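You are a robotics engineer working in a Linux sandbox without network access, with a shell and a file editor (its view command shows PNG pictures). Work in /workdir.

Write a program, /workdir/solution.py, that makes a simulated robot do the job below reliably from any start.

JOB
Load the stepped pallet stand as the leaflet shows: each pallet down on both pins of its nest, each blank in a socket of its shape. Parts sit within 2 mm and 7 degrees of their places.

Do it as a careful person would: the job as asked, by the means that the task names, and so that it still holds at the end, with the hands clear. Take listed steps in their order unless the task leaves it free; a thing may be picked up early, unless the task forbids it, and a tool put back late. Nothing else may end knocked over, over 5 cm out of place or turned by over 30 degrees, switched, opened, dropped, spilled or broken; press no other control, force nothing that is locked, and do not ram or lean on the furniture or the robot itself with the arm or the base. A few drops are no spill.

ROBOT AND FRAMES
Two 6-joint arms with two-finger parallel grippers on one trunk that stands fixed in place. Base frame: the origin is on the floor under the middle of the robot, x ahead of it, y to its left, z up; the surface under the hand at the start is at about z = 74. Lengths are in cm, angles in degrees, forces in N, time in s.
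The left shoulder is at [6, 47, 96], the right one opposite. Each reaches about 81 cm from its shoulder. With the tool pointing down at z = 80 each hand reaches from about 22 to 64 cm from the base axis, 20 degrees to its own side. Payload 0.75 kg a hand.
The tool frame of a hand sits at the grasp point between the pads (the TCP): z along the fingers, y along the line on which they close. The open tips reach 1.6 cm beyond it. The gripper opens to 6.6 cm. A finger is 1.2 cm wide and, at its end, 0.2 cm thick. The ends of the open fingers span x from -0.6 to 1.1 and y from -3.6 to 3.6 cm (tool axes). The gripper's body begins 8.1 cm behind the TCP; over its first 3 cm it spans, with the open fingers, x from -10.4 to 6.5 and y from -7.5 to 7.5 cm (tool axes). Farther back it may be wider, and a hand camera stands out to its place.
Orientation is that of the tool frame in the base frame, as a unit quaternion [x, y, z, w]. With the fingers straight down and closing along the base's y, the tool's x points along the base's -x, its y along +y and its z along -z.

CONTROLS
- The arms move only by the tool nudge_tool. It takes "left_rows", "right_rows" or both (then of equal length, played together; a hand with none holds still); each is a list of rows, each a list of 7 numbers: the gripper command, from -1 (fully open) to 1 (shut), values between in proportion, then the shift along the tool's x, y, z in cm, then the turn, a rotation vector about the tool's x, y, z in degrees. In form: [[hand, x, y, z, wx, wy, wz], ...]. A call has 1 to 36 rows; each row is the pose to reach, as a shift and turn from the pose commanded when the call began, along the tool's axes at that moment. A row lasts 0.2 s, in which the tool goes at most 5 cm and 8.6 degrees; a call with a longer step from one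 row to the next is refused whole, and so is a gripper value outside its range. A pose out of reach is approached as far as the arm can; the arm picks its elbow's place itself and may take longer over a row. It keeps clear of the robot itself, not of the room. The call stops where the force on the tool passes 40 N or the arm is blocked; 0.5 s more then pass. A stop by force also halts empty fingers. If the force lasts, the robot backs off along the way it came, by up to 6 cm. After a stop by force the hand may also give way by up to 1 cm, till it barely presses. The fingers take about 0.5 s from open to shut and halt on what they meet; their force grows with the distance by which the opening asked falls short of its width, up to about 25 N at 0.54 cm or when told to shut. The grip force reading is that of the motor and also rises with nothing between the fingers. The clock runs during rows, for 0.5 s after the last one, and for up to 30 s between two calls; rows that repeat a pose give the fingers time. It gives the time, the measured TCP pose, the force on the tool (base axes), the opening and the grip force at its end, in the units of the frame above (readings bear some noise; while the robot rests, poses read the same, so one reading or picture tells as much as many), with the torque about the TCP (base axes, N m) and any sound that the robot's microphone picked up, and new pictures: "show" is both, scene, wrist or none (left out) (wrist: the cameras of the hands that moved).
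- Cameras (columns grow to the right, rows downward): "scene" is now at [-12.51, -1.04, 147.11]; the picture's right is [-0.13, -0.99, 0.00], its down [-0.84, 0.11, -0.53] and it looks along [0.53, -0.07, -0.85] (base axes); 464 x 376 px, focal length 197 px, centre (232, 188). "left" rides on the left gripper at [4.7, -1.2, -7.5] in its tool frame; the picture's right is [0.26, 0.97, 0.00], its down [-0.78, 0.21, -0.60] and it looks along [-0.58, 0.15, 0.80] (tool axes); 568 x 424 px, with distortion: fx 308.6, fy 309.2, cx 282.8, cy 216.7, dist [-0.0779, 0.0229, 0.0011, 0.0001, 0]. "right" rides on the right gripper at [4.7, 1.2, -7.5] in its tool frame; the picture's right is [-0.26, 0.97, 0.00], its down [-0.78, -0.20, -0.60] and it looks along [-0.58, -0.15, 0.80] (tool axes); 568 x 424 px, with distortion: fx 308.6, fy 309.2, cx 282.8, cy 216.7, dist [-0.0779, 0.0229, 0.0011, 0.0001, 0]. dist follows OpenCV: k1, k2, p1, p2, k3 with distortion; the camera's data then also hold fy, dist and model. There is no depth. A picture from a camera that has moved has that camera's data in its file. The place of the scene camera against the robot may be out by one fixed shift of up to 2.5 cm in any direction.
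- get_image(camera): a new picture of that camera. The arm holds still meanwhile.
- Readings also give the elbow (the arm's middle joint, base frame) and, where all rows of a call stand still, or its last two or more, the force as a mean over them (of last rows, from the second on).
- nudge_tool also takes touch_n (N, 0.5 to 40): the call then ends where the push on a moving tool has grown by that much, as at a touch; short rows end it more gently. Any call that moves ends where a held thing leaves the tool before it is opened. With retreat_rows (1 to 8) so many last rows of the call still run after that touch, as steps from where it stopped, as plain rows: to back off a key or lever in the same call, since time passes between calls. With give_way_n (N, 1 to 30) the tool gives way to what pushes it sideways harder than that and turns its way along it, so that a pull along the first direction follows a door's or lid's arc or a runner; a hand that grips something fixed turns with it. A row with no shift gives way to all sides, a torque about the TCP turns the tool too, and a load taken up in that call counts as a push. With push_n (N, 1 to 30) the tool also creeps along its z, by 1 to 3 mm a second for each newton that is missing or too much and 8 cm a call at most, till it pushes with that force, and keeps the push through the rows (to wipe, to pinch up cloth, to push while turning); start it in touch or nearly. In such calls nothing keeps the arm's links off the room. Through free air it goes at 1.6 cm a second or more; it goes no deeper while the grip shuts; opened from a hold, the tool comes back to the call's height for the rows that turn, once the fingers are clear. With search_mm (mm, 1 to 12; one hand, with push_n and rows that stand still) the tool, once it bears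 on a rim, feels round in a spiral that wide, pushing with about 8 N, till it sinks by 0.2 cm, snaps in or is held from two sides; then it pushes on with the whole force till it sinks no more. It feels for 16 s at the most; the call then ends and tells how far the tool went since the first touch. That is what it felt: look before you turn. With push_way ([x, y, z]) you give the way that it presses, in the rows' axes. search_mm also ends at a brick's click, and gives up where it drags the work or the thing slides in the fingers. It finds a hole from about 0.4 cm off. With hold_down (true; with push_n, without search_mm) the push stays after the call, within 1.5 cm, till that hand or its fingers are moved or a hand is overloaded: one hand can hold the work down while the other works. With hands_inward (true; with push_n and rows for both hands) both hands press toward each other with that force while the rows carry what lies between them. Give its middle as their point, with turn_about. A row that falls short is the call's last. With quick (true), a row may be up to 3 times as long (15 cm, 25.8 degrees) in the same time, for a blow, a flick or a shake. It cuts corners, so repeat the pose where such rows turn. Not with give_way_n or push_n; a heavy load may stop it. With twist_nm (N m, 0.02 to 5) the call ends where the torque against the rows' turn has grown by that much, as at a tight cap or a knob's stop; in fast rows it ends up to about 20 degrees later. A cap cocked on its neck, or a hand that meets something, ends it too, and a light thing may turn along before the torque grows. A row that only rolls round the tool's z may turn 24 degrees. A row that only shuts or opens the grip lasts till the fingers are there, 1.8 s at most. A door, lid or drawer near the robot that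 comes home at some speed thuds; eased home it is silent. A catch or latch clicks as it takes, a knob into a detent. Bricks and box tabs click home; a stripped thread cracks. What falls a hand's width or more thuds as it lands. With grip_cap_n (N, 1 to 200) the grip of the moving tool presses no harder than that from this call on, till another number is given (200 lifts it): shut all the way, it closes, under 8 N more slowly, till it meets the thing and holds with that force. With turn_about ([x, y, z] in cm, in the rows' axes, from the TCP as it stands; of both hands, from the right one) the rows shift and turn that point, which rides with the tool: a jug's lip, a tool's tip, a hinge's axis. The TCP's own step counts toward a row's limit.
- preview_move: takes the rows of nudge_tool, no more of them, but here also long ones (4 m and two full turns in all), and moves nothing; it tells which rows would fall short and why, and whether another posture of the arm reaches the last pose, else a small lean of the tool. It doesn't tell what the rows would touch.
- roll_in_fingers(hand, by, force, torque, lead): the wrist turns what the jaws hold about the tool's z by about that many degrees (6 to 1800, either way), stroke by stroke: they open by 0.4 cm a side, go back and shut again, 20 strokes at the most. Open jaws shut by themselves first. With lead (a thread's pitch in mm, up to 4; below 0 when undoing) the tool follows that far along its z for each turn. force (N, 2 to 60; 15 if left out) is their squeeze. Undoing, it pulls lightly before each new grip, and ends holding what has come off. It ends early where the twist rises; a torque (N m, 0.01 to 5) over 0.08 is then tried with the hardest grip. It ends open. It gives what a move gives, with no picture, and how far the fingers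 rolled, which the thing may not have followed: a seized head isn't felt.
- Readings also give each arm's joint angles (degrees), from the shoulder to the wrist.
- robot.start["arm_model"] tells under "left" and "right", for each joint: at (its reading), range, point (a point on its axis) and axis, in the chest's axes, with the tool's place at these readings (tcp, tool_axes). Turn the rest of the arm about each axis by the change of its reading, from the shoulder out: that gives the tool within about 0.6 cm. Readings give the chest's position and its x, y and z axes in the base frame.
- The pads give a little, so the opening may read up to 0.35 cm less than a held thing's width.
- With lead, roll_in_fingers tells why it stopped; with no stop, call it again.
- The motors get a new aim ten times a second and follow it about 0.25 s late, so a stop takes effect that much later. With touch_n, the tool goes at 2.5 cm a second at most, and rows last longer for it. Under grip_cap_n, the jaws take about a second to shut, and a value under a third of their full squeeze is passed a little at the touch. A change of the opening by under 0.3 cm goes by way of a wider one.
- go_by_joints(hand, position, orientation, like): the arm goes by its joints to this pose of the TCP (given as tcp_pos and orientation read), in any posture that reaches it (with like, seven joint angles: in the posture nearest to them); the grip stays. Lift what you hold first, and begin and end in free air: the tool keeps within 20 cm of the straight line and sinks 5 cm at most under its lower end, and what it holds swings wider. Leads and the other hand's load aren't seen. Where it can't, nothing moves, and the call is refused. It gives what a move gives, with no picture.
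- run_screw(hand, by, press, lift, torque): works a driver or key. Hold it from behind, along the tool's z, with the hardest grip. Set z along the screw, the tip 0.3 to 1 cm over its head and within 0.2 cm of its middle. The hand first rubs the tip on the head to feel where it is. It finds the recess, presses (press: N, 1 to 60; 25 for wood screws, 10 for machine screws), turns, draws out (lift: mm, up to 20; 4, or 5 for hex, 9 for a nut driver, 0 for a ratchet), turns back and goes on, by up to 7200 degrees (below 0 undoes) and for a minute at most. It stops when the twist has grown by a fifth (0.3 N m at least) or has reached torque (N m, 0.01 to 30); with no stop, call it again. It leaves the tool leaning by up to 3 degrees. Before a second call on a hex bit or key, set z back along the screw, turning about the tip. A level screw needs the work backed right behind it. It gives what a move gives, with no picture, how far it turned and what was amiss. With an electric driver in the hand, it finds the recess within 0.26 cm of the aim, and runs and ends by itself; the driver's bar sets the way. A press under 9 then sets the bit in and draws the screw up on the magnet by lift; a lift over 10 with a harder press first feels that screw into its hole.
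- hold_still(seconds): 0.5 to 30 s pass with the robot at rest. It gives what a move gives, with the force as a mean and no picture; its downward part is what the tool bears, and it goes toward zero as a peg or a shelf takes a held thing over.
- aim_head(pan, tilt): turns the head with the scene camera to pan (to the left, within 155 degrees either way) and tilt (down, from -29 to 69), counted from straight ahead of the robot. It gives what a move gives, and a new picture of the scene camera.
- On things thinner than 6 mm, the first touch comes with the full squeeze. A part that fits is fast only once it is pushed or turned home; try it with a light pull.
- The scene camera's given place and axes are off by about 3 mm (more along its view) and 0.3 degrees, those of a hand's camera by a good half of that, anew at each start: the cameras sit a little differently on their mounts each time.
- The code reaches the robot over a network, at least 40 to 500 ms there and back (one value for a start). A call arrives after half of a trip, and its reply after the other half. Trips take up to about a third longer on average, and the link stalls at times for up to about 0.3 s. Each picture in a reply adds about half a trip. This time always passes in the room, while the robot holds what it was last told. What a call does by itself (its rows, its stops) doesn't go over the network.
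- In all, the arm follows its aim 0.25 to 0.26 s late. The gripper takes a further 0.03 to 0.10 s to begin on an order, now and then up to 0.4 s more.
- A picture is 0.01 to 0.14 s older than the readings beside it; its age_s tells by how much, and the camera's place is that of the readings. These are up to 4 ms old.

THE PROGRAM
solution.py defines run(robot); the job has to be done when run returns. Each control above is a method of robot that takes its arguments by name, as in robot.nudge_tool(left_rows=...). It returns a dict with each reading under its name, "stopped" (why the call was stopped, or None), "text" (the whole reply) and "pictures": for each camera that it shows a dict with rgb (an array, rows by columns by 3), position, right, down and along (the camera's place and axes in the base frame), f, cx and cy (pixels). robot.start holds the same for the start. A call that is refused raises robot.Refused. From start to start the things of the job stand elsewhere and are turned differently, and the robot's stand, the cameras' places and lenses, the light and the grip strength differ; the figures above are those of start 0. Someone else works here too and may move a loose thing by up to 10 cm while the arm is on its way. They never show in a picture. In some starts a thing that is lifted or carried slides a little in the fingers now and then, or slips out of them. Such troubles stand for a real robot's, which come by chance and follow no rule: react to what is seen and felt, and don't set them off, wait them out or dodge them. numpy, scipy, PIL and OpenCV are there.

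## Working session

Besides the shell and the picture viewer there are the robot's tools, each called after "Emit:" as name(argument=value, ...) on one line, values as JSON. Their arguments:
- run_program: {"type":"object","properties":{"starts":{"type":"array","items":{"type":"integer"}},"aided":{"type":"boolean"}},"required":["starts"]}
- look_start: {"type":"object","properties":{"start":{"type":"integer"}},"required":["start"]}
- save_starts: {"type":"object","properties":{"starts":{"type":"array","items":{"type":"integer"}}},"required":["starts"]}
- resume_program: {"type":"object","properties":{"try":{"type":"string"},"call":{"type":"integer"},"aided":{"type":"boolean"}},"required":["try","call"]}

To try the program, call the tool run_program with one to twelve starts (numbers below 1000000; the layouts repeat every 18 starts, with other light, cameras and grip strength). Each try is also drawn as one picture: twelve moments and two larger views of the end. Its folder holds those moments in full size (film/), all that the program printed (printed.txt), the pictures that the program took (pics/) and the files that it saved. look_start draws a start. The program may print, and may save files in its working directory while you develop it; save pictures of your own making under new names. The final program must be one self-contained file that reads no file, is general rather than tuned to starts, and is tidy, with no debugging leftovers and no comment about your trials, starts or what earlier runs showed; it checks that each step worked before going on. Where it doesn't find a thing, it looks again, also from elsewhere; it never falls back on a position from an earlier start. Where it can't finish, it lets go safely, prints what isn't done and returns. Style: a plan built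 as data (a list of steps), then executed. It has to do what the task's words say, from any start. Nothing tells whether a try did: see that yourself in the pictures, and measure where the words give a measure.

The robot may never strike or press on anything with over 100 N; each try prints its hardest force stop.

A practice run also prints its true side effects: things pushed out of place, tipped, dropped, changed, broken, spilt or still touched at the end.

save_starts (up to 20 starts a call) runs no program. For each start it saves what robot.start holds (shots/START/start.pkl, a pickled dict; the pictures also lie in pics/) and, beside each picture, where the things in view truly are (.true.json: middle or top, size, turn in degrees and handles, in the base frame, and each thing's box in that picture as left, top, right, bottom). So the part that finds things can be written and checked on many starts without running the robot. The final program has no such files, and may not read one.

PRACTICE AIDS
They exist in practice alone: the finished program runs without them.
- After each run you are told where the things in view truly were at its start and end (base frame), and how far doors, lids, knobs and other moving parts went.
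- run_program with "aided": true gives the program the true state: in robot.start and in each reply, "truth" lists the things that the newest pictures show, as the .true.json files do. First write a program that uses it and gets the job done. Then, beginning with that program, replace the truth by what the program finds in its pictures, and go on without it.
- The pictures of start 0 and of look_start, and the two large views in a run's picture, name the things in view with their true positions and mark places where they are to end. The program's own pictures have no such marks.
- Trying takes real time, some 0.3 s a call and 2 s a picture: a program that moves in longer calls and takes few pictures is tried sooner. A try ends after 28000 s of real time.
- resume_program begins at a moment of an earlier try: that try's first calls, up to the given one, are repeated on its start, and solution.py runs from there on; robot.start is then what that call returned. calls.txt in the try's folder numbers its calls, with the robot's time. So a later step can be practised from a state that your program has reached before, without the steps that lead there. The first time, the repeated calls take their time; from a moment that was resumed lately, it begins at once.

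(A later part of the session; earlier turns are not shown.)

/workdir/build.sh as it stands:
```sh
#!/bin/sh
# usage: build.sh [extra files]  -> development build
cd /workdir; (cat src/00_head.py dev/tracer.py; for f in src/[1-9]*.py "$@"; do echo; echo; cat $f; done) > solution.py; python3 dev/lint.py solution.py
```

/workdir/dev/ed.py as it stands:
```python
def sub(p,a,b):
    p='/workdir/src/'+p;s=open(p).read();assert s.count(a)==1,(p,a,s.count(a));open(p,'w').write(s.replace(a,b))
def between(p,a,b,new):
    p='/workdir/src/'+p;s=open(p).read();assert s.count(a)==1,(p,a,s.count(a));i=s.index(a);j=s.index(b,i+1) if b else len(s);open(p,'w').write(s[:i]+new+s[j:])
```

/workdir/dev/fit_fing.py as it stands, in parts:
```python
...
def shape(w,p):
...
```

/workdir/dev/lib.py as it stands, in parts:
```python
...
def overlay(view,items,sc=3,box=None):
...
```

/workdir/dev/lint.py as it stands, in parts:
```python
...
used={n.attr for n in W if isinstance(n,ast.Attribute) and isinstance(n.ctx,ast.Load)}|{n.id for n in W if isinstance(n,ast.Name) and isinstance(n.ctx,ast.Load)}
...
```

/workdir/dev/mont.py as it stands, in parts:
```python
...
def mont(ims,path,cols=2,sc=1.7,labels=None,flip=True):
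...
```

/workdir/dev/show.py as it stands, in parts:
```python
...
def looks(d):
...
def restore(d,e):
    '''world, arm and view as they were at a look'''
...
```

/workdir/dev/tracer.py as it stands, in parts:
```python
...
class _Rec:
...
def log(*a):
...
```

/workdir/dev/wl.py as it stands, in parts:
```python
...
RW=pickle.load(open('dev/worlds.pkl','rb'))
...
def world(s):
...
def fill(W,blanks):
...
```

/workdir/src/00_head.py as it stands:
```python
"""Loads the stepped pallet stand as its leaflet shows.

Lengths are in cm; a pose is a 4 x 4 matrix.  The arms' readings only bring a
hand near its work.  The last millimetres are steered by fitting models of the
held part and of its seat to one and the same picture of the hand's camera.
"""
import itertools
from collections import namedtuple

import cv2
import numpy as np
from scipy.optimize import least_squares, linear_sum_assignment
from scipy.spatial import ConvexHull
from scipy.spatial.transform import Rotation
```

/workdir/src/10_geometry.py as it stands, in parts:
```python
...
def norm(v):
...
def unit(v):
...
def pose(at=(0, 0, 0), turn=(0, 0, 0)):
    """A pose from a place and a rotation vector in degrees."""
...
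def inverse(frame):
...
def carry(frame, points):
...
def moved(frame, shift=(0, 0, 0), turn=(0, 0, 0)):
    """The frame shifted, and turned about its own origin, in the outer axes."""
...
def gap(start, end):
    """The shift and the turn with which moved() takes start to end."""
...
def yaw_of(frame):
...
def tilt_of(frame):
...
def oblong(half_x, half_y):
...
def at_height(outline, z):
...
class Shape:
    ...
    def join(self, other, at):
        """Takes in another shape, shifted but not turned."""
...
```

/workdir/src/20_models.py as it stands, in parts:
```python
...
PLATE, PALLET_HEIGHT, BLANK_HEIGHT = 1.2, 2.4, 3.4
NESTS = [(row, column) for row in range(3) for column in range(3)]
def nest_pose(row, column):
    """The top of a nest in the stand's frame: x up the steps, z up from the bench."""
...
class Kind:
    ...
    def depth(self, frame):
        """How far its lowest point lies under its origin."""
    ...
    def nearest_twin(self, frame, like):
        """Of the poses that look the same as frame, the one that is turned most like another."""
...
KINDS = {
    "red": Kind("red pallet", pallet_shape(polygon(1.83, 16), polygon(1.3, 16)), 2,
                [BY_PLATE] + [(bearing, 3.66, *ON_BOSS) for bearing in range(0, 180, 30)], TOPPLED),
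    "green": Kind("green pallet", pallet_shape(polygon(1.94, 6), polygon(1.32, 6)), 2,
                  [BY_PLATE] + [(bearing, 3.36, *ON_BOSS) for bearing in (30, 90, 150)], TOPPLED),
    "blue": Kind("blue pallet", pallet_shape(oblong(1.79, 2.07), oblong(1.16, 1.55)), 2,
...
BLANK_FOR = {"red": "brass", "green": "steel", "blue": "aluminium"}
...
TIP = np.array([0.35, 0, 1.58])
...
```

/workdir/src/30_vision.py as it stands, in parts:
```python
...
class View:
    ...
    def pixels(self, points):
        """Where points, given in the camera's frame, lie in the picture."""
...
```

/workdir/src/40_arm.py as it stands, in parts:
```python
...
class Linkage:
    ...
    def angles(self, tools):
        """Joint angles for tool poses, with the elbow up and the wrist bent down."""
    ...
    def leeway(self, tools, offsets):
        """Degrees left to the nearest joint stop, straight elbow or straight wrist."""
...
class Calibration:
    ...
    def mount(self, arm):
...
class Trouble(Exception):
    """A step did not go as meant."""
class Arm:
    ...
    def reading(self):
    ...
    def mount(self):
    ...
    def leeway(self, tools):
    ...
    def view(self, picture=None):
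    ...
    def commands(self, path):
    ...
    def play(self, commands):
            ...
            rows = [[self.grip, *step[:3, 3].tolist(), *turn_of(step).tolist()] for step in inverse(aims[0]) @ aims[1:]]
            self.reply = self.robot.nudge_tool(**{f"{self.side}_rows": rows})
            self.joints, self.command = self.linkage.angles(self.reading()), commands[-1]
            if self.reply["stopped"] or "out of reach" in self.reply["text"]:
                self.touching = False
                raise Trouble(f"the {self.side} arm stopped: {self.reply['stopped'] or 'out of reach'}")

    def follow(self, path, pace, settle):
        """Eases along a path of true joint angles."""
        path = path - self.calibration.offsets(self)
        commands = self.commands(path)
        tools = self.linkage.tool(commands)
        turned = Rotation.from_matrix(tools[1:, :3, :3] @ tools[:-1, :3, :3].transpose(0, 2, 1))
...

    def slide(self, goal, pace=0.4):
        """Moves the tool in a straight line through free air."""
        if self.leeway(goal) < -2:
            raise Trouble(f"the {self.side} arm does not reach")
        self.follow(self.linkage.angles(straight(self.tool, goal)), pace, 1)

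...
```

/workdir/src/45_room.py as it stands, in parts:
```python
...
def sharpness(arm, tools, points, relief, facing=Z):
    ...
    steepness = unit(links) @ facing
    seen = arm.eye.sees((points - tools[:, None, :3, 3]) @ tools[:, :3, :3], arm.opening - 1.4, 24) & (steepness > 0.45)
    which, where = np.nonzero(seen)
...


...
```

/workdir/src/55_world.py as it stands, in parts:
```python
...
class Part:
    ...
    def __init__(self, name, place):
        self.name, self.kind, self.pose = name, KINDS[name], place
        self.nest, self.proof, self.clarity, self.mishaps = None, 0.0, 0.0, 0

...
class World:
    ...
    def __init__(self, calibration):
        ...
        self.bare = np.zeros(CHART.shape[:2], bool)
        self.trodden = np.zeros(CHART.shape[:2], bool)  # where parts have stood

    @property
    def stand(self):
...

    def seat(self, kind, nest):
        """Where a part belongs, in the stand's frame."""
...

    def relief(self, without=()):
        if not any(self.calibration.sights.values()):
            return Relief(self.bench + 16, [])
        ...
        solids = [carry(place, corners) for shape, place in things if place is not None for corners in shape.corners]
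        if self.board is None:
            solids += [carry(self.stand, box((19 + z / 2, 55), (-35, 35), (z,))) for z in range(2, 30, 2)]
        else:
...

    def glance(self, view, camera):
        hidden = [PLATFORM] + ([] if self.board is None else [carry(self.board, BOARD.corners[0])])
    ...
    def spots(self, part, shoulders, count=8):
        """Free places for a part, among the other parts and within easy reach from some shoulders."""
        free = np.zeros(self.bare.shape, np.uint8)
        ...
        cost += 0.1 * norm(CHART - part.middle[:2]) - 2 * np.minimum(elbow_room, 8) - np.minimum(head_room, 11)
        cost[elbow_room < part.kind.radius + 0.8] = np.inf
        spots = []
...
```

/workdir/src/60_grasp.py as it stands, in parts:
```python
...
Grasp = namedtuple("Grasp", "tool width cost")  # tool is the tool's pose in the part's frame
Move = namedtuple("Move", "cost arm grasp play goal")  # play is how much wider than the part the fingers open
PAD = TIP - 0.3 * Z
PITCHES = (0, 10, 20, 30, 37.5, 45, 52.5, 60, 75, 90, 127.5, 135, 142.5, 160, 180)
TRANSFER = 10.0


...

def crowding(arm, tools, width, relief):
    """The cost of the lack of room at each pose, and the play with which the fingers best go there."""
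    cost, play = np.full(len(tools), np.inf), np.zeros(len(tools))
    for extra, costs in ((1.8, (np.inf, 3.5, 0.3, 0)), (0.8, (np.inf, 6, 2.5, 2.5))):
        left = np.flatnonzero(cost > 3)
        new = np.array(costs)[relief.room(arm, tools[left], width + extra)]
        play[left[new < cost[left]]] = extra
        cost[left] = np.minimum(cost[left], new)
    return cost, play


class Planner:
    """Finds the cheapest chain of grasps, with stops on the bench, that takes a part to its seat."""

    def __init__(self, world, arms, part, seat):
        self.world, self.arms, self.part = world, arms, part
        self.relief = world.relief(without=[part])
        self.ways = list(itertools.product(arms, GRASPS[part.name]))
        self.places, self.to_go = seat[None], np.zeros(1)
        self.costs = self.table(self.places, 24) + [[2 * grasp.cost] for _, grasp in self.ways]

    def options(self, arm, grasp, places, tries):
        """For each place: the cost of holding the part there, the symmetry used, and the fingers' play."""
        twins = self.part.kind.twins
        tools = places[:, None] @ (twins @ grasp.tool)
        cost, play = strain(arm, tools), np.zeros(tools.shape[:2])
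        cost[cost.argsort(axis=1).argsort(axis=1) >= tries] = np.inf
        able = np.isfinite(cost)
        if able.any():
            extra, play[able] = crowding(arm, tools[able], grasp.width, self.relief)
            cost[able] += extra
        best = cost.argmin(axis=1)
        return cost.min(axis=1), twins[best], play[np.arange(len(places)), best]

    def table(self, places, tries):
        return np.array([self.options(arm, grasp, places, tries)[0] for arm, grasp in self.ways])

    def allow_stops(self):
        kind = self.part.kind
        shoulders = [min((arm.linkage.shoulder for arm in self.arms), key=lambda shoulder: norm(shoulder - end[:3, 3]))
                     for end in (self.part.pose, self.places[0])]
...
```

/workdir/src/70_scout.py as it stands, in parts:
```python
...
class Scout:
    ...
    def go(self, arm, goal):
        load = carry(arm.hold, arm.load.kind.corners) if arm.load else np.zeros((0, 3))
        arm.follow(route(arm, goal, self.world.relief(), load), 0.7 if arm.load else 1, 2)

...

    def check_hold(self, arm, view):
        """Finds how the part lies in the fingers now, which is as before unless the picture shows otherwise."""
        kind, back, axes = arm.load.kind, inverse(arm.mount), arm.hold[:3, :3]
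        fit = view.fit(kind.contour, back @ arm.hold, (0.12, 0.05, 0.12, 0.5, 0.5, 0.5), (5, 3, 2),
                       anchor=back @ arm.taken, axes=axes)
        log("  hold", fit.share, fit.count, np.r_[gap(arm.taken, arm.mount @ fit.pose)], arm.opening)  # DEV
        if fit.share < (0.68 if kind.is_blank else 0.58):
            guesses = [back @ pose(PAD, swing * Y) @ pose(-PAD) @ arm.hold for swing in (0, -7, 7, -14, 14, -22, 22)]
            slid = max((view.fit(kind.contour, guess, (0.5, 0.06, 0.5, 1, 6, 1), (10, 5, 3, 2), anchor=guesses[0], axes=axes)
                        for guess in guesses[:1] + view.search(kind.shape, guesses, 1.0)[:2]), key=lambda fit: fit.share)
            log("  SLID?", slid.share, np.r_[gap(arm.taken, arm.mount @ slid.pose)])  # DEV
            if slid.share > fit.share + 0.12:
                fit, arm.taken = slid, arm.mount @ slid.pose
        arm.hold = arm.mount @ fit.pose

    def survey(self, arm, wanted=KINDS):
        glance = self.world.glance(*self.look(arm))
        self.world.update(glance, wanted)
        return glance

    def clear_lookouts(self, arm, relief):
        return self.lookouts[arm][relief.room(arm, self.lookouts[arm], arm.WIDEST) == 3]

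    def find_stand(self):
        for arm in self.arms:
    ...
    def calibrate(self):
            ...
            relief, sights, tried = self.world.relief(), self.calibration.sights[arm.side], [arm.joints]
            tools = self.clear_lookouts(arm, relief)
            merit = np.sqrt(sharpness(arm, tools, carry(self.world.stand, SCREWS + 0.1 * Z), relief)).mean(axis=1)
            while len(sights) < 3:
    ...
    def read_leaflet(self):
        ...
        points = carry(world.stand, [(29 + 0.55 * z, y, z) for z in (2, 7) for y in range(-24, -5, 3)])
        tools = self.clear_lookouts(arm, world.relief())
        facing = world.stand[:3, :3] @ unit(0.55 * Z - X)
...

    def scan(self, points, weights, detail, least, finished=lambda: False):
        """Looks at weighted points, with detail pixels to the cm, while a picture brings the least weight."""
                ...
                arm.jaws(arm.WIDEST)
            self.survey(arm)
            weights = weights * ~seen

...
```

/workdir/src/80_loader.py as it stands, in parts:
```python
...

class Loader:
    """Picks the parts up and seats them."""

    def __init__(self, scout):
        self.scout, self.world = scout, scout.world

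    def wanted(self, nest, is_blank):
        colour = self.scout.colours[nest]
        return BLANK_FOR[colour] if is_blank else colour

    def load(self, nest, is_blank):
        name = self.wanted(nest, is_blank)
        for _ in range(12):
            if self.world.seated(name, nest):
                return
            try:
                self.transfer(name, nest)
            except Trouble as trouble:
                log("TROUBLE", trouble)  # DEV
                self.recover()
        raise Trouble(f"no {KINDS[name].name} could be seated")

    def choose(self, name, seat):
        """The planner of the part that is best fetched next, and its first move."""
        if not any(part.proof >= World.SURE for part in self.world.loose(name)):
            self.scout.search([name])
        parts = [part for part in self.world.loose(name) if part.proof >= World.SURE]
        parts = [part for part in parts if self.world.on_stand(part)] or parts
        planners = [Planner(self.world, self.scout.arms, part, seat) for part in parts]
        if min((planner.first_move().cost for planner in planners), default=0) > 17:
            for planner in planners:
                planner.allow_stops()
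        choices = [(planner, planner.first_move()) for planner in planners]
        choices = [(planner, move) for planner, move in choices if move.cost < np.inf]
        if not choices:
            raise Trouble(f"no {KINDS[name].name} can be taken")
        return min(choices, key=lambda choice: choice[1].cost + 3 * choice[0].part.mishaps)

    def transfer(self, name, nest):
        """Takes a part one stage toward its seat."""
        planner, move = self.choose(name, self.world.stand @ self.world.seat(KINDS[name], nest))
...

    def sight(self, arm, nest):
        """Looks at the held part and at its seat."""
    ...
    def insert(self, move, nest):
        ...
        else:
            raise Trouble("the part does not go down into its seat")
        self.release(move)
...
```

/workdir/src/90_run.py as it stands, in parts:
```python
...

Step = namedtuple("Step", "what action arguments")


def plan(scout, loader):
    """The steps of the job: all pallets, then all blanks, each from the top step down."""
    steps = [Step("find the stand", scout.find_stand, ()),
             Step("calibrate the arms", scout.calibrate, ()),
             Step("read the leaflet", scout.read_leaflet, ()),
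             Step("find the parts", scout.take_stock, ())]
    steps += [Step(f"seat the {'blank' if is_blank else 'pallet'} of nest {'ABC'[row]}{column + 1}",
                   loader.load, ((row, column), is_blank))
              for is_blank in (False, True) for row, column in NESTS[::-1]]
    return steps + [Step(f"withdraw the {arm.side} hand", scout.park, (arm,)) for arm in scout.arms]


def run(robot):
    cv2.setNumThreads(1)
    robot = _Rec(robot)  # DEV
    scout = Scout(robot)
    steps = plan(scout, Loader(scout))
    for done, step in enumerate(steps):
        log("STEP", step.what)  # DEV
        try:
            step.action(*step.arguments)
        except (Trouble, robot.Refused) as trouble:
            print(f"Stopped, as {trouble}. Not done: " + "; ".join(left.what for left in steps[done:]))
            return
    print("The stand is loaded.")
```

```bash
cd /workdir/dev; python3 - <<'E'
from ed import *
# ---- arm
sub('40_arm.py','''            self.reply = self.robot.nudge_tool(**{f"{self.side}_rows": rows})
            self.joints, self.command = self.linkage.angles(self.reading()), commands[-1]
            if self.reply["stopped"] or "out of reach" in self.reply["text"]:
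                self.touching = False
                raise Trouble(f"the {self.side} arm stopped: {self.reply['stopped'] or 'out of reach'}")
''','''            self.reply = self.robot.nudge_tool(**{f"{self.side}_rows": rows})
            self.joints, self.command = self.linkage.angles(self.reading()), commands[-1]
            stopped = self.reply["stopped"] or ("out of reach" if "out of reach" in self.reply["text"] else None)
            if self.load and self.opening < 0.8:
                self.load.pose, self.load, stopped = self.tool @ self.hold, None, "its fingers are empty"
            if stopped:
                self.touching = False
                raise Trouble(f"the {self.side} arm stopped ({stopped})")
''')
sub('40_arm.py','''        if self.leeway(goal) < -2:
            raise Trouble(f"the {self.side} arm does not reach")
        self.follow(self.linkage.angles(straight(self.tool, goal)), pace, 1)''','''        self.follow(self.linkage.angles(straight(self.tool, goal)), pace, 1)''')
sub('40_arm.py','''        """Eases along a path of true joint angles."""
''','''        """Eases along a path of true joint angles."""
        if self.leeway(self.linkage.tool(path[-1])) < min(-6, self.leeway(self.tool) - 1.5):
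            raise Trouble(f"the {self.side} arm does not reach")
''')
# ---- world
sub('55_world.py','self.nest, self.proof, self.clarity, self.mishaps = None, 0.0, 0.0, 0','self.nest, self.proof, self.clarity = None, 0.0, 0.0')
sub('55_world.py','''  # where parts have stood
''','''  # where parts have stood
        self.mishaps = []  # poses of a hand at which something went wrong
''')
sub('55_world.py','''    def seat(self, kind, nest):''','''    def sure(self, name=None):
        return [part for part in self.loose(name) if part.proof >= self.SURE]

    def seat(self, kind, nest):''')
sub('55_world.py','''    def relief(self, without=()):
''','''    def relief(self, without=(), layers=0):
        """The heights of things; with layers, as if every nest held a pallet (1) and a blank as well (2)."""
''')
sub('55_world.py','''        if self.board is None:
            solids +=''','''        loads = (at_height(oblong(4.3, 3), PALLET_HEIGHT + 0.6), at_height(oblong(2, 2.2), PLATE + BLANK_HEIGHT + 0.6))
        solids += [carry(self.stand @ nest_pose(*nest), load) for nest in NESTS for load in loads[:layers]]
        if self.board is None:
            solids +=''')
sub('55_world.py','''        """Free places for a part, among''','''        """Free places for a part, among''')
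sub('55_world.py','''        cost[elbow_room < part.kind.radius + 0.8] = np.inf''','''        cost[elbow_room < part.kind.radius + 0.8] = np.inf''')
# ---- planner
sub('60_grasp.py','''Move = namedtuple("Move", "cost arm grasp play goal")  # play is how much wider than the part the fingers open''',
'''Move = namedtuple("Move", "cost arm grasp opening goal")  # goal is the part's pose while it is held there''')
sub('60_grasp.py','''TRANSFER = 10.0
''','''ASKEW = unit(np.array([way for way in itertools.product((-1, 0, 1), repeat=3) if any(way)]))
TRANSFER = 10.0
''')
between('60_grasp.py','def crowding(',None,'''def crowding(arm, tools, width, relief):
    """The cost of the lack of room at each pose, and the opening with which the fingers best go there."""
    cost, opening = np.full(len(tools), np.inf), np.full(len(tools), width + 0.8)
    for play, costs in ((1.8, (np.inf, 3.5, 0.3, 0)), (0.8, (np.inf, 6, 2.5, 2.5))):
        left = np.flatnonzero(cost > 3)
        new = np.array(costs)[relief.room(arm, tools[left], width + play)]
        opening[left[new < cost[left]]] = width + play
        cost[left] = np.minimum(cost[left], new)
    return cost, opening


class Planner:
    """Finds the cheapest chain of grasps, with stops on the bench, that takes a part to its seat."""

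    def __init__(self, world, arms, part, relief):
        self.world, self.arms, self.part, self.relief = world, arms, part, relief
        self.ways = list(itertools.product(arms, GRASPS[part.name]))
        self.places, self.to_go, self.costs = np.zeros((0, 4, 4)), np.zeros(0), np.zeros((len(self.ways), 0))
        self.has_seat = self.has_stops = False

    def options(self, arm, grasp, places, tries=24, slop=0):
        """For each place: the cost of holding the part there, the symmetry used, and the fingers' opening."""
        twins = self.part.kind.twins
        tools = places[:, None] @ (twins @ grasp.tool)
        cost, opening = strain(arm, tools), np.zeros(tools.shape[:2])
        for mishap in self.world.mishaps:
            alike = np.einsum("...ij,ij", tools[..., :3, :3], mishap[:3, :3]) > 2.9
            cost += (norm(tools[..., :3, 3] - mishap[:3, 3]) < 3) * (1 + 4 * alike)
        cost[cost.argsort(axis=1).argsort(axis=1) >= tries] = np.inf
        able = np.isfinite(cost)
        if able.any():
            extra, opening[able] = crowding(arm, tools[able], grasp.width + 0.03 * slop, self.relief)
            cost[able] += extra
        best = cost.argmin(axis=1)
        return cost.min(axis=1), twins[best], opening[np.arange(len(places)), best]

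    def table(self, places, tries=24, slop=0):
        return np.array([self.options(arm, grasp, places, tries, slop)[0] for arm, grasp in self.ways])

    def aim_at(self, nest):
        self.places, self.to_go = self.world.stand @ [self.world.seat(self.part.kind, nest)], np.zeros(1)
        self.costs = self.table(self.places) + [[2 * grasp.cost] for _, grasp in self.ways]
        self.has_seat = True

    def allow_stops(self):
        """Adds places on the bench: as stops on the way to the seat, or as ends if there is none."""
        kind, end = self.part.kind, self.places[0] if self.has_seat else self.world.stand
        shoulders = [min((arm.linkage.shoulder for arm in self.arms), key=lambda shoulder: norm(shoulder - place[:3, 3]))
                     for place in (self.part.pose, end)]
        upright = tilt_of(kind.nearest_twin(self.part.pose, np.eye(4))) < 20
        frames = attitudes(kind, kind.rests[:1 if upright else None], 22.5)
        stops = np.array([moved(frame, spot + kind.depth(frame) * Z) for spot in self.world.spots(self.part, shoulders)
                          for frame in frames])
        if self.has_stops or not len(stops):
            return
        self.has_stops = True
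        self.places = np.concatenate([self.places, stops])
        self.costs = np.hstack([self.costs, self.table(stops, 3)])
        self.to_go = np.r_[self.to_go, 5 * (abs(stops[:, 2, 2]) < 0.9) + (np.inf if self.has_seat else 0)]
        for _ in range(3):
            self.to_go = np.minimum(self.to_go, (self.costs + self.onward()[:, None]).min(axis=0))

    def onward(self):
        """For each way to hold the part, the cost of getting it from the hand to its end."""
        return (self.costs + self.to_go).min(axis=1, initial=np.inf) + [TRANSFER + grasp.cost for _, grasp in self.ways]

    def first_move(self, slop=0):
        """The best way to take the part; with slop, one in which the closing fingers turn it by so many degrees."""
        middle, tipping = self.part.middle, 0.7 if self.part.kind.is_blank else 0.35
        turns = np.unique(slop * ASKEW * (tipping, tipping, 1), axis=0)
        places = np.array([pose(middle, turn) @ pose(-middle) @ self.part.pose for turn in turns])
        totals = self.table(places, slop=slop) + self.onward()[:, None]
        way, place = np.unravel_index(totals.argmin(), totals.shape)
        arm, grasp = self.ways[way]
        _, twins, openings = self.options(arm, grasp, places[[place]], slop=slop)
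        return Move(totals.min(), arm, grasp._replace(tool=twins[0] @ grasp.tool), openings[0], places[place])

    def next_move(self, arm, grasp):
        """Where best to put the part as it is held now, and whether that is its seat."""
        shift, turn = gap(inverse(grasp.tool), arm.hold)
        slid = norm(shift) > 0.45 or norm(turn) > 4
        grasp = grasp._replace(tool=inverse(arm.hold)) if slid else grasp
        while True:
            costs, twins, openings = self.options(arm, grasp, pose(0.3 * slid * Z) @ self.places)
            costs[:int(self.has_seat)] += 2 * grasp.cost
            costs += self.to_go
            if costs.min(initial=np.inf) < np.inf:
                best = costs.argmin()
                return Move(costs[best], arm, grasp, openings[best], self.places[best] @ twins[best]), best < self.has_seat
            count = len(self.places)
            self.allow_stops()
            if len(self.places) == count:
                return None, False
''')
# ---- scout
sub('70_scout.py','self.world.relief(), load), 0.7','self.world.relief(layers=0 if arm.load else 2), load), 0.7')
sub('70_scout.py','''    def clear_lookouts(self, arm, relief):
        return self.lookouts[arm][relief.room(arm, self.lookouts[arm], arm.WIDEST) == 3]''','''    def clear_lookouts(self, arm):
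        return self.lookouts[arm][self.world.relief(layers=2).room(arm, self.lookouts[arm], arm.WIDEST) == 3]''')
sub('70_scout.py','''            tools = self.clear_lookouts(arm, relief)
            merit''','''            tools = self.clear_lookouts(arm)
            merit''')
sub('70_scout.py','self.clear_lookouts(arm, world.relief())','self.clear_lookouts(arm)')
sub('70_scout.py','self.clear_lookouts(arm, relief)','self.clear_lookouts(arm)')
sub('70_scout.py','finished=lambda: False):','finished=lambda: False, study=None):')
sub('70_scout.py','''            self.survey(arm)
            weights =''','''            (study or self.world.update)(self.glance(arm))
            weights =''')
between('70_scout.py','    def survey(','    def clear_lookouts','''    def glance(self, arm):
        return self.world.glance(*self.look(arm))

''')
sub('45_room.py','arm.opening - 1.4, 24)','arm.WIDEST - 1.4, 24)')
between('70_scout.py','    def check_hold(','    def glance','''    def check_hold(self, arm, view):
        """Finds how the part lies in the fingers now, which is as before unless the picture shows otherwise."""
        kind, back = arm.load.kind, inverse(arm.mount)
        others = [(self.world.loaded_stand(), inverse(arm.camera) @ self.world.stand)]

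        def settle(guess, anchor):
            slack = (0.12, 0.05, 0.12, 0.5, 0.5, 0.5)
            fit = view.fit(kind.contour, guess, slack, (5, 3, 2), others, anchor, arm.hold[:3, :3])
            return fit._replace(share=(fit.share + view.fit(kind.shape, fit.pose, [1e-3] * 6, (3,), others).share) / 2)

        fit = settle(back @ arm.hold, back @ arm.taken)
        log("  hold", fit.share, fit.count, np.r_[gap(arm.taken, arm.mount @ fit.pose)], arm.opening)  # DEV
        if fit.share < 0.62:
            guesses = [back @ pose(PAD, swing * Y) @ pose(-PAD) @ arm.hold for swing in (0, -6, 6, -12, 12, -20, 20, -30, 30)]
            starts = [view.fit(kind.shape, guess, (0.5, 0.06, 0.5, 0.7, 8, 0.7), (10, 5, 3), others, guesses[0], arm.hold[:3, :3])
                      for guess in guesses[:1] + view.search(kind.shape, guesses, 1.0, others)[:3]]
            slid = max((settle(start.pose, start.pose) for start in starts), key=lambda fit: fit.share)
            log("  SLID" if slid.share > fit.share + 0.12 else "  slid?", fit.share, slid.share, np.r_[gap(arm.taken, arm.mount @ slid.pose)])  # DEV
            self.last = fit.share, slid.share  # DEV
            if slid.share > fit.share + 0.12:
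                fit, arm.taken = slid, arm.mount @ slid.pose
        arm.hold = arm.mount @ fit.pose

''')
# ---- loader
between('80_loader.py','class Loader:','    def sight(','''class Loader:
    """Picks the parts up and seats them."""

    def __init__(self, scout):
        self.scout, self.world = scout, scout.world
        self.faults = (Trouble, scout.robot.Refused, ValueError, RuntimeError, cv2.error)
        self.begun = None  # the part in work and the move that takes it

    def wanted(self, nest, is_blank):
        colour = self.scout.colours[nest]
        return BLANK_FOR[colour] if is_blank else colour

    def persist(self, stage):
        """Repeats a stage, and makes good what goes wrong in it, until it tells that all is done."""
        trouble = Trouble("the work makes no headway")
        for _ in range(16):
            try:
                self.recover()
                if stage():
                    return
            except self.faults as fault:
                trouble = fault
                log("TROUBLE", fault, "" if isinstance(fault, Trouble) else __import__("traceback").format_exc())  # DEV
        raise trouble

    def make_room(self):
        """Fetches out the parts that could not be reached past the loaded stand."""
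        self.persist(lambda: not self.transfer([part for part in self.world.sure() if self.hemmed_in(part)]))

    def hemmed_in(self, part):
        relief = self.world.relief(self.world.loose(), 1 + part.kind.is_blank)
        return Planner(self.world, self.scout.arms, part, relief).table(part.pose[None]).min() == np.inf

    def load(self, nest, is_blank):
        name = self.wanted(nest, is_blank)
        self.persist(lambda: self.world.seated(name, nest) or self.advance(name, nest))

    def advance(self, name, nest):
        """Takes a part of some kind one stage toward a nest, or else takes away what hinders that."""
        if not self.world.sure(name):
            self.scout.search([name])
        parts = self.world.sure(name) or sorted(self.world.loose(name), key=lambda part: part.proof)[-1:]
        urgent = [part for part in parts if self.world.on_stand(part) or self.hemmed_in(part)]
        neighbours = [other for other in self.world.sure()
                      if other.name != name and any(norm(other.middle - part.middle) < 10 for part in parts)]
        if not (self.transfer(urgent, nest) or self.transfer(parts, nest) or self.transfer(neighbours)):
            for part in parts:
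                self.lose(part)
            raise Trouble(f"no {KINDS[name].name} can be taken")

    def choose(self, parts, nest):
        """The first move for the one of some parts that is best taken, and its planner."""
        planners = [Planner(self.world, self.scout.arms, part, self.world.relief([part])) for part in parts]
        for planner in planners if nest else ():
            planner.aim_at(nest)
        if all(planner.first_move().cost > 17 for planner in planners):
            for planner in planners:
                planner.allow_stops()
        for slop in (0, 8, 16, 24) if planners else ():
            move, planner = min(((planner.first_move(slop), planner) for planner in planners), key=lambda pair: pair[0].cost)
            if move.cost < np.inf:
                log("PICK", planner.part.name, nest, move.arm.side, planner.part.middle, "cost", move.cost, "slop", slop, "width", move.grasp.width, "opening", move.opening, "lean", 180 - tilt_of(move.goal @ move.grasp.tool))  # DEV
                return move, planner
        return None, None

    def transfer(self, parts, nest=None):
        """Takes one of some parts toward a nest, or to a free place; tells whether it saw a way to."""
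        move, planner = self.choose(parts, nest)
        if move:
            self.begun = planner.part, move
            if self.pick(planner.part, move):
                self.put(planner, move, nest)
            self.begun = None
        return bool(move)

    def recover(self):
        """After a trouble, gets the working hand clear and empty, and looks for the part anew."""
        if not self.begun:
            return
        part, move = self.begun
        arm = move.arm
        if arm.load:
            arm.jaws(0)
        elif arm.opening > 0.3:
            arm.jaws(max(arm.opening + 0.5 * (arm.grip > 0.9), move.opening))
        arm.slide(raised(arm, arm.tool, 4), 0.25)
        if arm.load:
            self.put(Planner(self.world, self.scout.arms, part, self.world.relief()), move, None)
        else:
            self.lose(part)
        self.begun = None

    def lose(self, part):
        log("LOST", part.name, part.middle)  # DEV
        if part in self.world.parts:
            self.world.parts.remove(part)
        self.scout.search([part.name], part.middle)

    def mishap(self, move, what):
        self.world.mishaps.append(move.goal @ move.grasp.tool)
        return Trouble(what)

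    def pick(self, part, move):
        """Takes a part up, unless a closer look shows that the move has to be planned anew."""
        arm, grasp, planned = move.arm, move.grasp, part.pose
        askew = inverse(planned) @ move.goal
        self.scout.travel(arm, raised(arm, move.goal @ grasp.tool, 6))
        arm.jaws(max(arm.opening, move.opening))
        glance, part.clarity = self.scout.glance(arm), 0.0
        self.world.update(glance)
        shift, turn = gap(planned, part.pose)
        log("  hover", np.r_[shift, turn], part.clarity, glance.in_view(part.name, planned))  # DEV
        if not part.clarity and glance.in_view(part.name, planned) > 0.6 and glance.pinpoint(part.name, planned).share < 0.6:
            raise self.mishap(move, "the part is not where it was")
        if norm(shift) > 1.2 or norm(turn) > 12:
            return False
        tool = part.pose @ askew @ grasp.tool
        arm.set_opening(move.opening)
        arm.slide(raised(arm, tool, carry(part.pose, part.kind.corners)[:, 2].max() - carry(tool, TIP)[2] + 0.7
                         + abs(tool[2, 1]) * move.opening / 2), 0.25)
        glance = self.scout.glance(arm)
        if any(self.sits(part, nest, glance) for nest in NESTS if self.wanted(nest, part.kind.is_blank) == part.name):
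            return False
        fit = max((glance.pinpoint(part.name, place) for place in (part.pose, glance.follow(part.name, part.pose).pose)),
                  key=lambda fit: fit.share)
        log("  close", np.r_[gap(part.pose, fit.pose)], fit.share, fit.count)  # DEV
        if fit.share < 0.45:
            raise self.mishap(move, "the part is not under the hand")
        part.pose = levelled(part.kind, fit.pose) if is_flat(part.kind, fit.pose) else fit.pose
        if arm.lower(part.pose @ askew @ grasp.tool, 0.2) > 0.5:
            raise self.mishap(move, "the fingers met something")
        arm.jaws(0)
        log("  shut", arm.opening, np.r_[gap(arm.tool, part.pose @ askew @ grasp.tool)])  # DEV
        if abs(arm.opening + 0.1 - grasp.width) > 0.3:
            raise self.mishap(move, "the fingers did not close on the part")
        self.world.parts = [other for other in self.world.parts if other is not part]
        shift, turn = gap(inverse(grasp.tool), inverse(arm.tool) @ part.pose @ askew)
        arm.load = part
        arm.hold = arm.taken = moved(inverse(grasp.tool), shift * (1, 0, 1), turn * Y)
        arm.slide(raised(arm, arm.tool, 2.5), 0.3)
        return True

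    def put(self, planner, taking, nest):
        """Seats the held part or sets it down; where it was, if there is no better place."""
        self.scout.look(taking.arm)
        move, is_seat = planner.next_move(taking.arm, taking.grasp)
        move = move or taking
        log("PUT", is_seat, move.goal[:3, 3], "cost", move.cost, "opening", move.opening, "lean", 180 - tilt_of(move.goal @ move.grasp.tool))  # DEV
        if is_seat:
            self.insert(move, nest)
        else:
            self.set_down(move)

''')
between('80_loader.py','''            raise Trouble("the part does not go down''',None,'''            raise self.mishap(move, "the part does not go down into its seat")
        self.release(move)
        if not self.sits(part, nest, self.scout.glance(arm)):
            raise self.mishap(move, "the part does not sit right")

    def sits(self, part, nest, glance):
        """Whether a picture shows a part down in a nest; if so, it counts as seated there."""
        seat = self.world.stand @ self.world.seat(part.kind, nest)
        if norm(gap(seat, part.pose)[0]) > 1.5 or self.world.seated(part.name, nest) not in (None, part):
            return False
        fit = glance.pinpoint(part.name, seat)
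        shift, turn = gap(seat, part.kind.nearest_twin(fit.pose, seat))
        across = norm(np.cross(shift, unit(gap(glance.camera, seat)[0])))  # a picture tells little about distance
        log("  seated", np.r_[shift, turn], across, fit.share, fit.count)  # DEV
        if fit.share < 0.45 or across > 0.16 or norm(shift) > 0.4 or norm(turn) > 6:
            return False
        part.pose, part.nest, part.proof = seat, nest, 1.0
        self.world.parts += [part] * (part not in self.world.parts)
        return True

    def release(self, move):
        arm, part = move.arm, move.arm.load
        part.pose, part.clarity, part.proof, arm.load = arm.tool @ arm.hold, 0.0, 1.0, None
        self.world.parts.append(part)
        arm.jaws(move.opening)
        clear = moved(arm.tool, 2.2 * Z)
        arm.follow(arm.linkage.angles(np.vstack([straight(arm.tool, clear), straight(clear, raised(arm, clear, 1.5))])), 0.25, 1)

    def set_down(self, move):
        arm, part = move.arm, move.arm.load
        self.scout.travel(arm, raised(arm, move.goal @ move.grasp.tool, 4))
        self.world.update(self.scout.glance(arm))
        if any(norm(other.middle - carry(move.goal, part.kind.middle)) < part.kind.radius + 1 for other in self.world.sure()):
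            raise Trouble("the place is not free any more")
        short = arm.lower(moved(move.goal @ inverse(arm.hold), -0.3 * Z), 0.15)
        log("  lowered", short)  # DEV
        if short > 0.9:
            raise self.mishap(move, "the part does not come down on the bench")
        self.release(move)
        self.world.update(self.scout.glance(arm))

    def inspect(self):
        """Looks the whole stand over, and loads anew what is not seen to sit right."""
        doubted = [part for part in self.world.parts if part.nest]

        def study(glance):
            doubted[:] = [part for part in doubted if not self.sits(part, part.nest, glance)]

        for detail in (10, 13, 16):
            if doubted:
                points = np.array([part.middle + 3.5 * Z for part in doubted])
                self.scout.scan(points, np.ones(len(points)), detail, 1, lambda: not doubted, study)
        log("DOUBTED", [(part.name, part.nest) for part in doubted])  # DEV
        for part in sorted(doubted, key=lambda part: part.kind.is_blank):
            nest, part.nest = part.nest, None
            self.load(nest, part.kind.is_blank)
''')
between('90_run.py','def plan(',None,'''def plan(scout, loader):
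    """The steps of the job: all pallets, then all blanks, each from the top step down."""
    steps = [Step("find the stand", scout.find_stand),
             Step("calibrate the arms", scout.calibrate),
             Step("read the leaflet", scout.read_leaflet),
             Step("find the parts", scout.take_stock)]
    for sort in ("pallet", "blank"):
        steps.append(Step("fetch out hemmed-in parts", loader.make_room))
        steps += [Step(f"seat the {sort} of nest {'ABC'[row]}-{column + 1}", loader.load, ((row, column), sort == "blank"))
                  for row, column in NESTS[::-1]]
    steps.append(Step("inspect the stand", loader.inspect))
    return steps + [Step(f"withdraw the {arm.side} hand", scout.park, (arm,)) for arm in scout.arms]


def give_up(scout, loader):
    """Sets down what is held and takes the hands away, as far as that can be done."""
    for step in [Step("let go", loader.recover)] * 3 + [Step("withdraw", scout.park, (arm,)) for arm in scout.arms]:
        with contextlib.suppress(*loader.faults):
            step.action(*step.arguments)


def run(robot):
    cv2.setNumThreads(1)
    robot = _Rec(robot)  # DEV
    scout = Scout(robot)
    loader = Loader(scout)
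    steps = plan(scout, loader)
    for done, step in enumerate(steps):
        log("STEP", step.what)  # DEV
        try:
            step.action(*step.arguments)
        except loader.faults as fault:
            log("FAILED", __import__("traceback").format_exc())  # DEV
            give_up(scout, loader)
            print(f"Stopped: {fault}. Not done: " + "; ".join(left.what for left in steps[done:]))
            return
    print("The stand is loaded.")
''')
sub('90_run.py','"what action arguments")','"what action arguments", defaults=[()])')
sub('00_head.py','import itertools','import contextlib\nimport itertools')
sub('00_head.py',', linear_sum_assignment','')
E
cd ..; ./build.sh; export OMP_NUM_THREADS=1 OPENBLAS_NUM_THREADS=1
cat > dev/plan.py <<'E'
from wl import *
import lib
# plays the planner through whole jobs, without moving anything
class FS: pass
class R_: Refused=KeyError
def sim(s,jitter=0):
    W,arms=world(s);sc=FS();sc.world=W;sc.arms=arms;sc.colours=col;sc.robot=R_;sc.search=lambda *a:0;o=[];t=time.time();rng=np.random.default_rng(jitter)
    for p in W.parts: p.pose=moved(p.pose,rng.normal(0,.3*(jitter>0),3)*(1,1,.2),rng.normal(0,2*(jitter>0))*Z)
    class L(Loader):
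        def pick(s,part,m):
            W.parts.remove(part);m.arm.hold=inverse(m.grasp.tool);s.t=m;s.p=part;sl=norm(gap(part.pose,m.goal)[1]);s.sl=sl;return True
        def put(s,pl,tk,nest):
            m,seat=pl.next_move(tk.arm,tk.grasp);p=s.p;lean=lambda m:round(180-tilt_of(m.goal@m.grasp.tool))
            if m is None: o.append('NOPUT');m=tk
            if nest is None or s.sl>1 or p.kind.is_blank and tk.cost>17: o.append(f"[{'' if nest else 'clear '}{p.name[:2]} {tk.arm.side[0]}{tk.cost:.0f} s{s.sl:.0f} {lean(tk)}>{lean(m)}{'' if seat else m.goal[:2,3].round()}]")
            else: o.append('.' if seat else '+')
            p.pose=m.goal;W.parts.append(p);p.nest=nest if seat else None
        def lose(s,p): o.append(f'FAIL{p.name}{p.middle.round()}');raise SystemError
    l=L(sc)
    try:
      for bl in(False,True):
        l.make_room()
        for nest in NESTS[::-1]: l.load(nest,bl)
    except (SystemError,Trouble) as e: o.append(str(e))
    print(s,''.join(o),round(time.time()-t),flush=True)
for s in eval(sys.argv[1]): sim(s,int(sys.argv[2]) if len(sys.argv)>2 else 0)
E
timeout 570 python3 dev/plan.py "[14,6,2,10,0]" > /tmp/a.txt 2>&1 & timeout 570 python3 dev/plan.py "[15,9,7,3,5]"; wait; cat /tmp/a.txt
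```

```text
attr? suppress 2135
attr? format_exc 2150
attr? format_exc 1880
unused: ['terms', 'yaw_of', 'truth', 'last']
15 +...+.+..FAILgreen[62.  7. 75.] 16
9 [clear st r18 s0 0>0[ 52. -42.]]+.+..+.+..+............ 22
7 [clear gr r20 s0 30>30[ 54. -46.]]....+.+.+..+.......... 18
3 .....+.+..+.......... 15
5 [clear re r18 s0 10>10[ 40. -68.]]......+............ 15
14 [clear br r19 s6 16>10[ 44. -52.]]+.+..+.+..+............ 20
6 .....+.+..+.......[st r47 s0 40>20[38. -4.]][st l31 s0 37>52[30.  2.]]... 17
2 [clear re r19 s0 20>20[ 55. -40.]]+.+...+..+............ 20
10 ......+.........[st r31 s0 37>52[ 58. -52.]]... 15
0 .....+.+............ 14
```

```bash
cd /workdir; export OMP_NUM_THREADS=1 OPENBLAS_NUM_THREADS=1; sed -i "s/^for s in eval(sys.argv\[1\]): sim/for s in eval(sys.argv[1]) if __name__=='__main__' else (): sim/" dev/plan.py; cat > dev/t.py <<'E'
from wl import *
W,arms=world(15);p=min(W.parts,key=lambda p:norm(p.middle[:2]-(62,7)));print(W.stand[:3,3],p.middle,yaw_of(p.pose),[(q.name,q.middle[:2].round()) for q in W.parts if norm(q.middle-p.middle)<20],W.board[:3,3])
for rel in (Relief(74,[]),W.relief(W.loose()),W.relief([p]),W.relief(W.loose(),1)):
    P=Planner(W,arms,p,rel);t=P.table(p.pose[None])[:,0];print([(P.ways[i][0].side,P.ways[i][1].width,round(180-tilt_of(p.pose@P.ways[i][1].tool)),t[i].round(1)) for i in np.flatnonzero(t<99)][:12])
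fill(W,0);W.parts=[q for q in W.parts if q.nest or q.kind.is_blank or q is p]
P=Planner(W,arms,p,W.relief([p]));t=P.table(p.pose[None])[:,0];P.aim_at((0,2));P.allow_stops();print(t[t<99],P.onward()[t<99],np.unique(P.places[:,:2,3].round(),axis=0).tolist())
E
python3 dev/t.py
```

```text
Traceback (most recent call last):
  File "/workdir/dev/t.py", line 2, in <module>
    W,arms=world(15);p=min(W.parts,key=lambda p:norm(p.middle[:2]-(62,7)));print(W.stand[:3,3],p.middle,yaw_of(p.pose),[(q.name,q.middle[:2].round()) for q in W.parts if norm(q.middle-p.middle)<20],W.board[:3,3])
                                                                                                                                                                                                      ~~~~~~~^^^^^^
TypeError: 'NoneType' object is not subscriptable
```

```bash
cd /workdir; export OMP_NUM_THREADS=1 OPENBLAS_NUM_THREADS=1; cat > dev/t.py <<'E'
from wl import *
for s,r in sorted(RW.items()):
    if r['board'] is None: print('none',s);r['board']=moved(RW[0]['board'],r['values'][:3]-RW[0]['values'][:3])
pickle.dump(RW,open('dev/worlds.pkl','wb'))
E
python3 dev/t.py; timeout 570 python3 dev/plan.py "[1,4,8,11,12,13,16,17]" > /tmp/a.txt 2>&1 & (python3 dev/plan.py "[15]"; python3 dev/plan.py "[15,14,6]" 1;python3 dev/plan.py "[15,14,6]" 2) ; wait; cat /tmp/a.txt
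```

```text
none 15
15 +...+.+..+............ 18
15 [clear al r15 s0 20>20[ 56. -42.]]+...+.+..+............ 20
14 [clear br r17 s6 14>10[ 44. -53.]]+.+..+.+..+............ 18
6 .....+.+..+.......[st r49 s0 20>20[38. -4.]][st l31 s0 37>52[30.  2.]]... 16
15 +...+.+..+............ 18
14 [clear br r20 s6 16>10[ 44. -52.]]+.+..+.+..+............ 18
6 .+.....+..+.......[st r49 s0 20>20[38. -4.]][st l31 s0 37>52[30.  2.]]... 15
1 ........+.......... 13
4 ....+.+.+..+.......... 18
8 [clear bl r18 s0 0>0[ 41. -68.]].....+............. 14
11 [clear al r11 s0 10>10[ 50. -60.]][clear re r17 s0 10>10[ 42. -64.]].+....+.+.+........... 18
12 ......+..+.......... 13
13 [clear al r11 s0 20>20[ 56. -55.]][clear re r14 s0 0>0[ 56. -48.]].....+.+............ 18
16 ......+.+.+.......... 13
17 ....+.+.+.+.+.......... 15
```

```bash
cd /workdir; export OMP_NUM_THREADS=1 OPENBLAS_NUM_THREADS=1; cat > dev/hold.py <<'E'
from show import *
rng=np.random.default_rng(0);R=[]
for d in sys.argv[2:]:
    L=looks(d);sc=Scout.__new__(Scout);first=None
    for n in sorted(L):
        e=L[n]
        if not e['load']: first=None;continue
        W,a,v=restore(d,e);sc.world=W;a.load=Part(e['load'],None);k=0 if first is None else k+1
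        if first is None: first=a.hold=a.taken=e['hold']
        sh=[];globals()['log']=lambda *x:sh.append(x);import lib;lib.log=log
        t=a.taken;sc.check_hold(a,v);good=a.hold;r=dict(name=e['load'],share=sh[0][1],false=a.taken is not t,n=n,d=d);a.taken=t
        if r['false']: print(d,n,e['load'],sh[-1]);good=a.hold=t
        if k in(1,2):
            sw=rng.uniform(-20,20);s=rng.normal(0,.3,3)*(1,0,1);a.hold=a.taken=pose(PAD+s,sw*Y)@pose(-PAD)@good;sc.check_hold(a,v);sc.check_hold(a,v)
            x,y=gap(good,a.hold);r['err']=(norm(np.cross(x,unit(good[:3,3]-a.mount[:3,3]))),norm(x),norm(y));a.hold=good;a.taken=t
        a.load=None;R.append(r)
pickle.dump(R,open(sys.argv[1],'wb'))
E
python3 dev/hold.py /tmp/a.pkl runs/014_start0 runs/014_start1 & python3 dev/hold.py /tmp/b.pkl runs/014_start4 runs/014_start2; wait; cat > dev/hold2.py <<'E'
from lib import *
R=pickle.load(open('/tmp/a.pkl','rb'))+pickle.load(open('/tmp/b.pkl','rb'))
for n in KINDS:
    Q=[r for r in R if r['name']==n];E=np.array([r['err'] for r in Q if 'err' in r]);print(n[:5],len(Q),'share',np.percentile([r['share'] for r in Q],[0,10,50]),'false',sum(r['false'] for r in Q),'refound',len(E),np.median(E,0),np.percentile(E,90,axis=0),(E[:,2]>4).mean().round(2))
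E
python3 dev/hold2.py
```

```text
runs/014_start4 385 aluminium ('  SLID', np.float64(0.6067468921757441), np.float64(0.8957300720663088), array([ -1.06,  -0.04,   0.92,  -0.22, -20.66,  -0.35]))
red 82 share [0.59 0.62 0.68] false 0 refound 22 [0.   0.   0.05] [0.   0.   0.09] 0.0
green 85 share [0.58 0.62 0.7 ] false 0 refound 29 [0.   0.   0.07] [0.01 0.02 0.71] 0.0
blue 74 share [0.54 0.57 0.68] false 0 refound 26 [0.   0.01 0.29] [0.01 0.02 0.52] 0.0
brass 43 share [0.79 0.84 0.87] false 0 refound 12 [0.02 0.16 2.53] [0.11 0.25 4.76] 0.17
steel 53 share [0.71 0.74 0.82] false 0 refound 16 [0.01 0.1  1.54] [0.06 0.18 2.62] 0.06
alumi 35 share [0.61 0.76 0.84] false 1 refound 12 [0.01 0.1  1.78] [ 0.07  0.29 11.22] 0.25
```

```bash
cd /workdir; export OMP_NUM_THREADS=1 OPENBLAS_NUM_THREADS=1; cat > dev/t.py <<'E'
from show import *
d='runs/014_start4';L=looks(d);e=L[385];W,a,v=restore(d,e);sc=Scout.__new__(Scout);sc.world=W;a.load=Part(e['load'],None);a.hold=a.taken=e['hold'];sc.check_hold(a,v);b=inverse(a.mount);K=a.load.kind
x,y=v.pixels((b@a.hold)[:3,3]);bx=(x-80,y-80,x+80,y+80)
mont([overlay(v,it,sc=2.5,box=bx) for it in([],[(K.shape,b@e['hold'])],[(K.shape,b@a.hold)])],'/tmp/m.png',3,1)
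E
python3 dev/t.py
```

```text
(no output)
```

View /tmp/m.png

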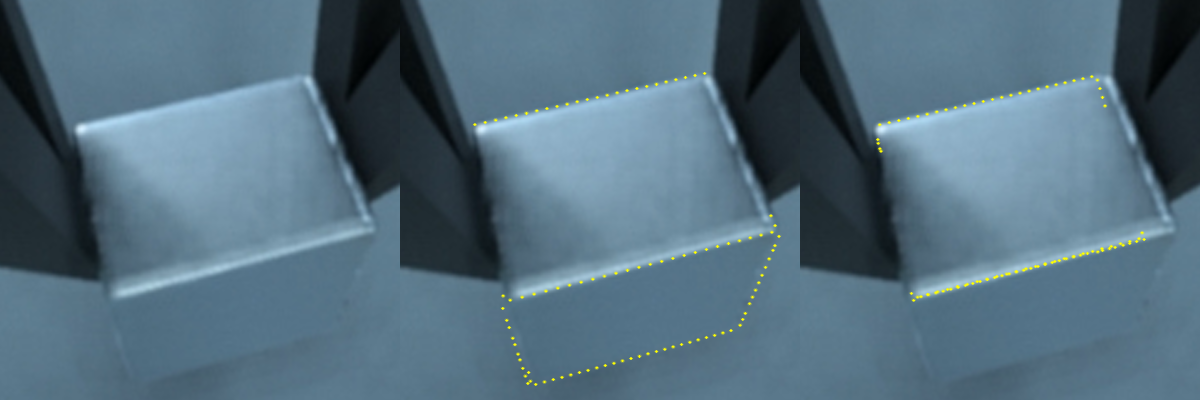

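```bash
cd /workdir; export OMP_NUM_THREADS=1 OPENBLAS_NUM_THREADS=1; cd dev; python3 - <<'E'
from ed import *
sub('70_scout.py','if fit.share < 0.62:','if fit.share < (0.76 if kind.is_blank else 0.58):')
between('70_scout.py','            log("  SLID" if','                fit, arm.taken = slid','''            doubt = 0.08 + 0.2 * norm(carry(arm.mount @ slid.pose @ inverse(arm.hold), PAD) - PAD)
            log("  SLID" if slid.share > fit.share + doubt else "  slid?", fit.share, slid.share, np.r_[gap(arm.taken, arm.mount @ slid.pose)])  # DEV
            if slid.share > fit.share + doubt:
''')
E
cd ..; python3 dev/hold.py /tmp/a.pkl runs/014_start0 & python3 dev/hold.py /tmp/b.pkl runs/014_start4; wait; python3 dev/hold2.py | tail -3
cat > dev/exp9.py <<'E'
_plan=plan
def plan(scout,loader):
    def spill():
        W=scout.world;rng=np.random.default_rng(int(abs(W.stand[0,3])*1e4));arm=[a for a in scout.arms if a.side=='right'][0]
        B=[p for p in W.parts if p.name in GREYS and p.nest];rng.shuffle(B);used=[]
        for p in B:
            if len(used)==4 or any(norm(p.middle-u)<9 for u in used): continue
            pl=Planner(W,[arm],p,W.relief([p]));pl.aim_at(p.nest);m=pl.first_move()
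            if m.cost>30: continue
            used.append(p.middle);T=m.goal@m.grasp.tool;scout.travel(arm,raised(arm,T,5));arm.jaws(m.opening);arm.lower(T,.2);arm.jaws(0);arm.slide(moved(T,2*Z),.2)
            a=rng.uniform(0,7);arm.slide(raised(arm,moved(T,rng.uniform(.7,4)*np.array([np.cos(a),np.sin(a),0])),rng.uniform(2,6)),.3);arm.jaws(6.6);W.parts.remove(p);arm.slide(raised(arm,arm.tool,3));log('SPILT',p.name);scout.look(arm)
        pts=carry(W.stand,[(x,y,4+max(0,(x+12)//8.2)*3) for x in range(-14,12,3) for y in range(-15,16,3)])
        for detail in(8,11,15): scout.scan(pts,np.ones(len(pts)),detail,4,study=lambda g:0)
    s=_plan(scout,loader);return s[:-2]+[Step('spill',spill)]
E
./build.sh dev/exp9.py | grep -v -E "format_exc|suppress"; cat > dev/sum.sh <<'E'
#!/bin/sh
# summary of a run number
for d in $(ls -d /workdir/runs/$1_start* | sort -V); do f=$d/out.txt; echo "== $(basename $d) picks $(grep -c PICK $f) wig $(grep -c WIGG $f) sights $(grep -c ' sight ' $f) last: $(grep STEP $f | tail -1)"; grep -E "TROUBLE|LOST|SLID|FAILED|DOUBTED \[\(" $f | cut -c1-${2:-100} | head -${3:-12}; done
E
chmod +x dev/sum.sh
```

```text
brass 43 share [0.79 0.84 0.87] false 0 refound 12 [0.01 0.16 2.2 ] [0.02 0.19 3.23] 0.0
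steel 53 share [0.71 0.74 0.82] false 0 refound 16 [0.01 0.1  1.54] [0.1  0.32 4.94] 0.12
alumi 35 share [0.61 0.76 0.84] false 0 refound 12 [0.01 0.07 1.31] [0.06 0.28 4.18] 0.17
attr? shuffle 2161
unused: ['yaw_of', 'terms', 'truth']
```

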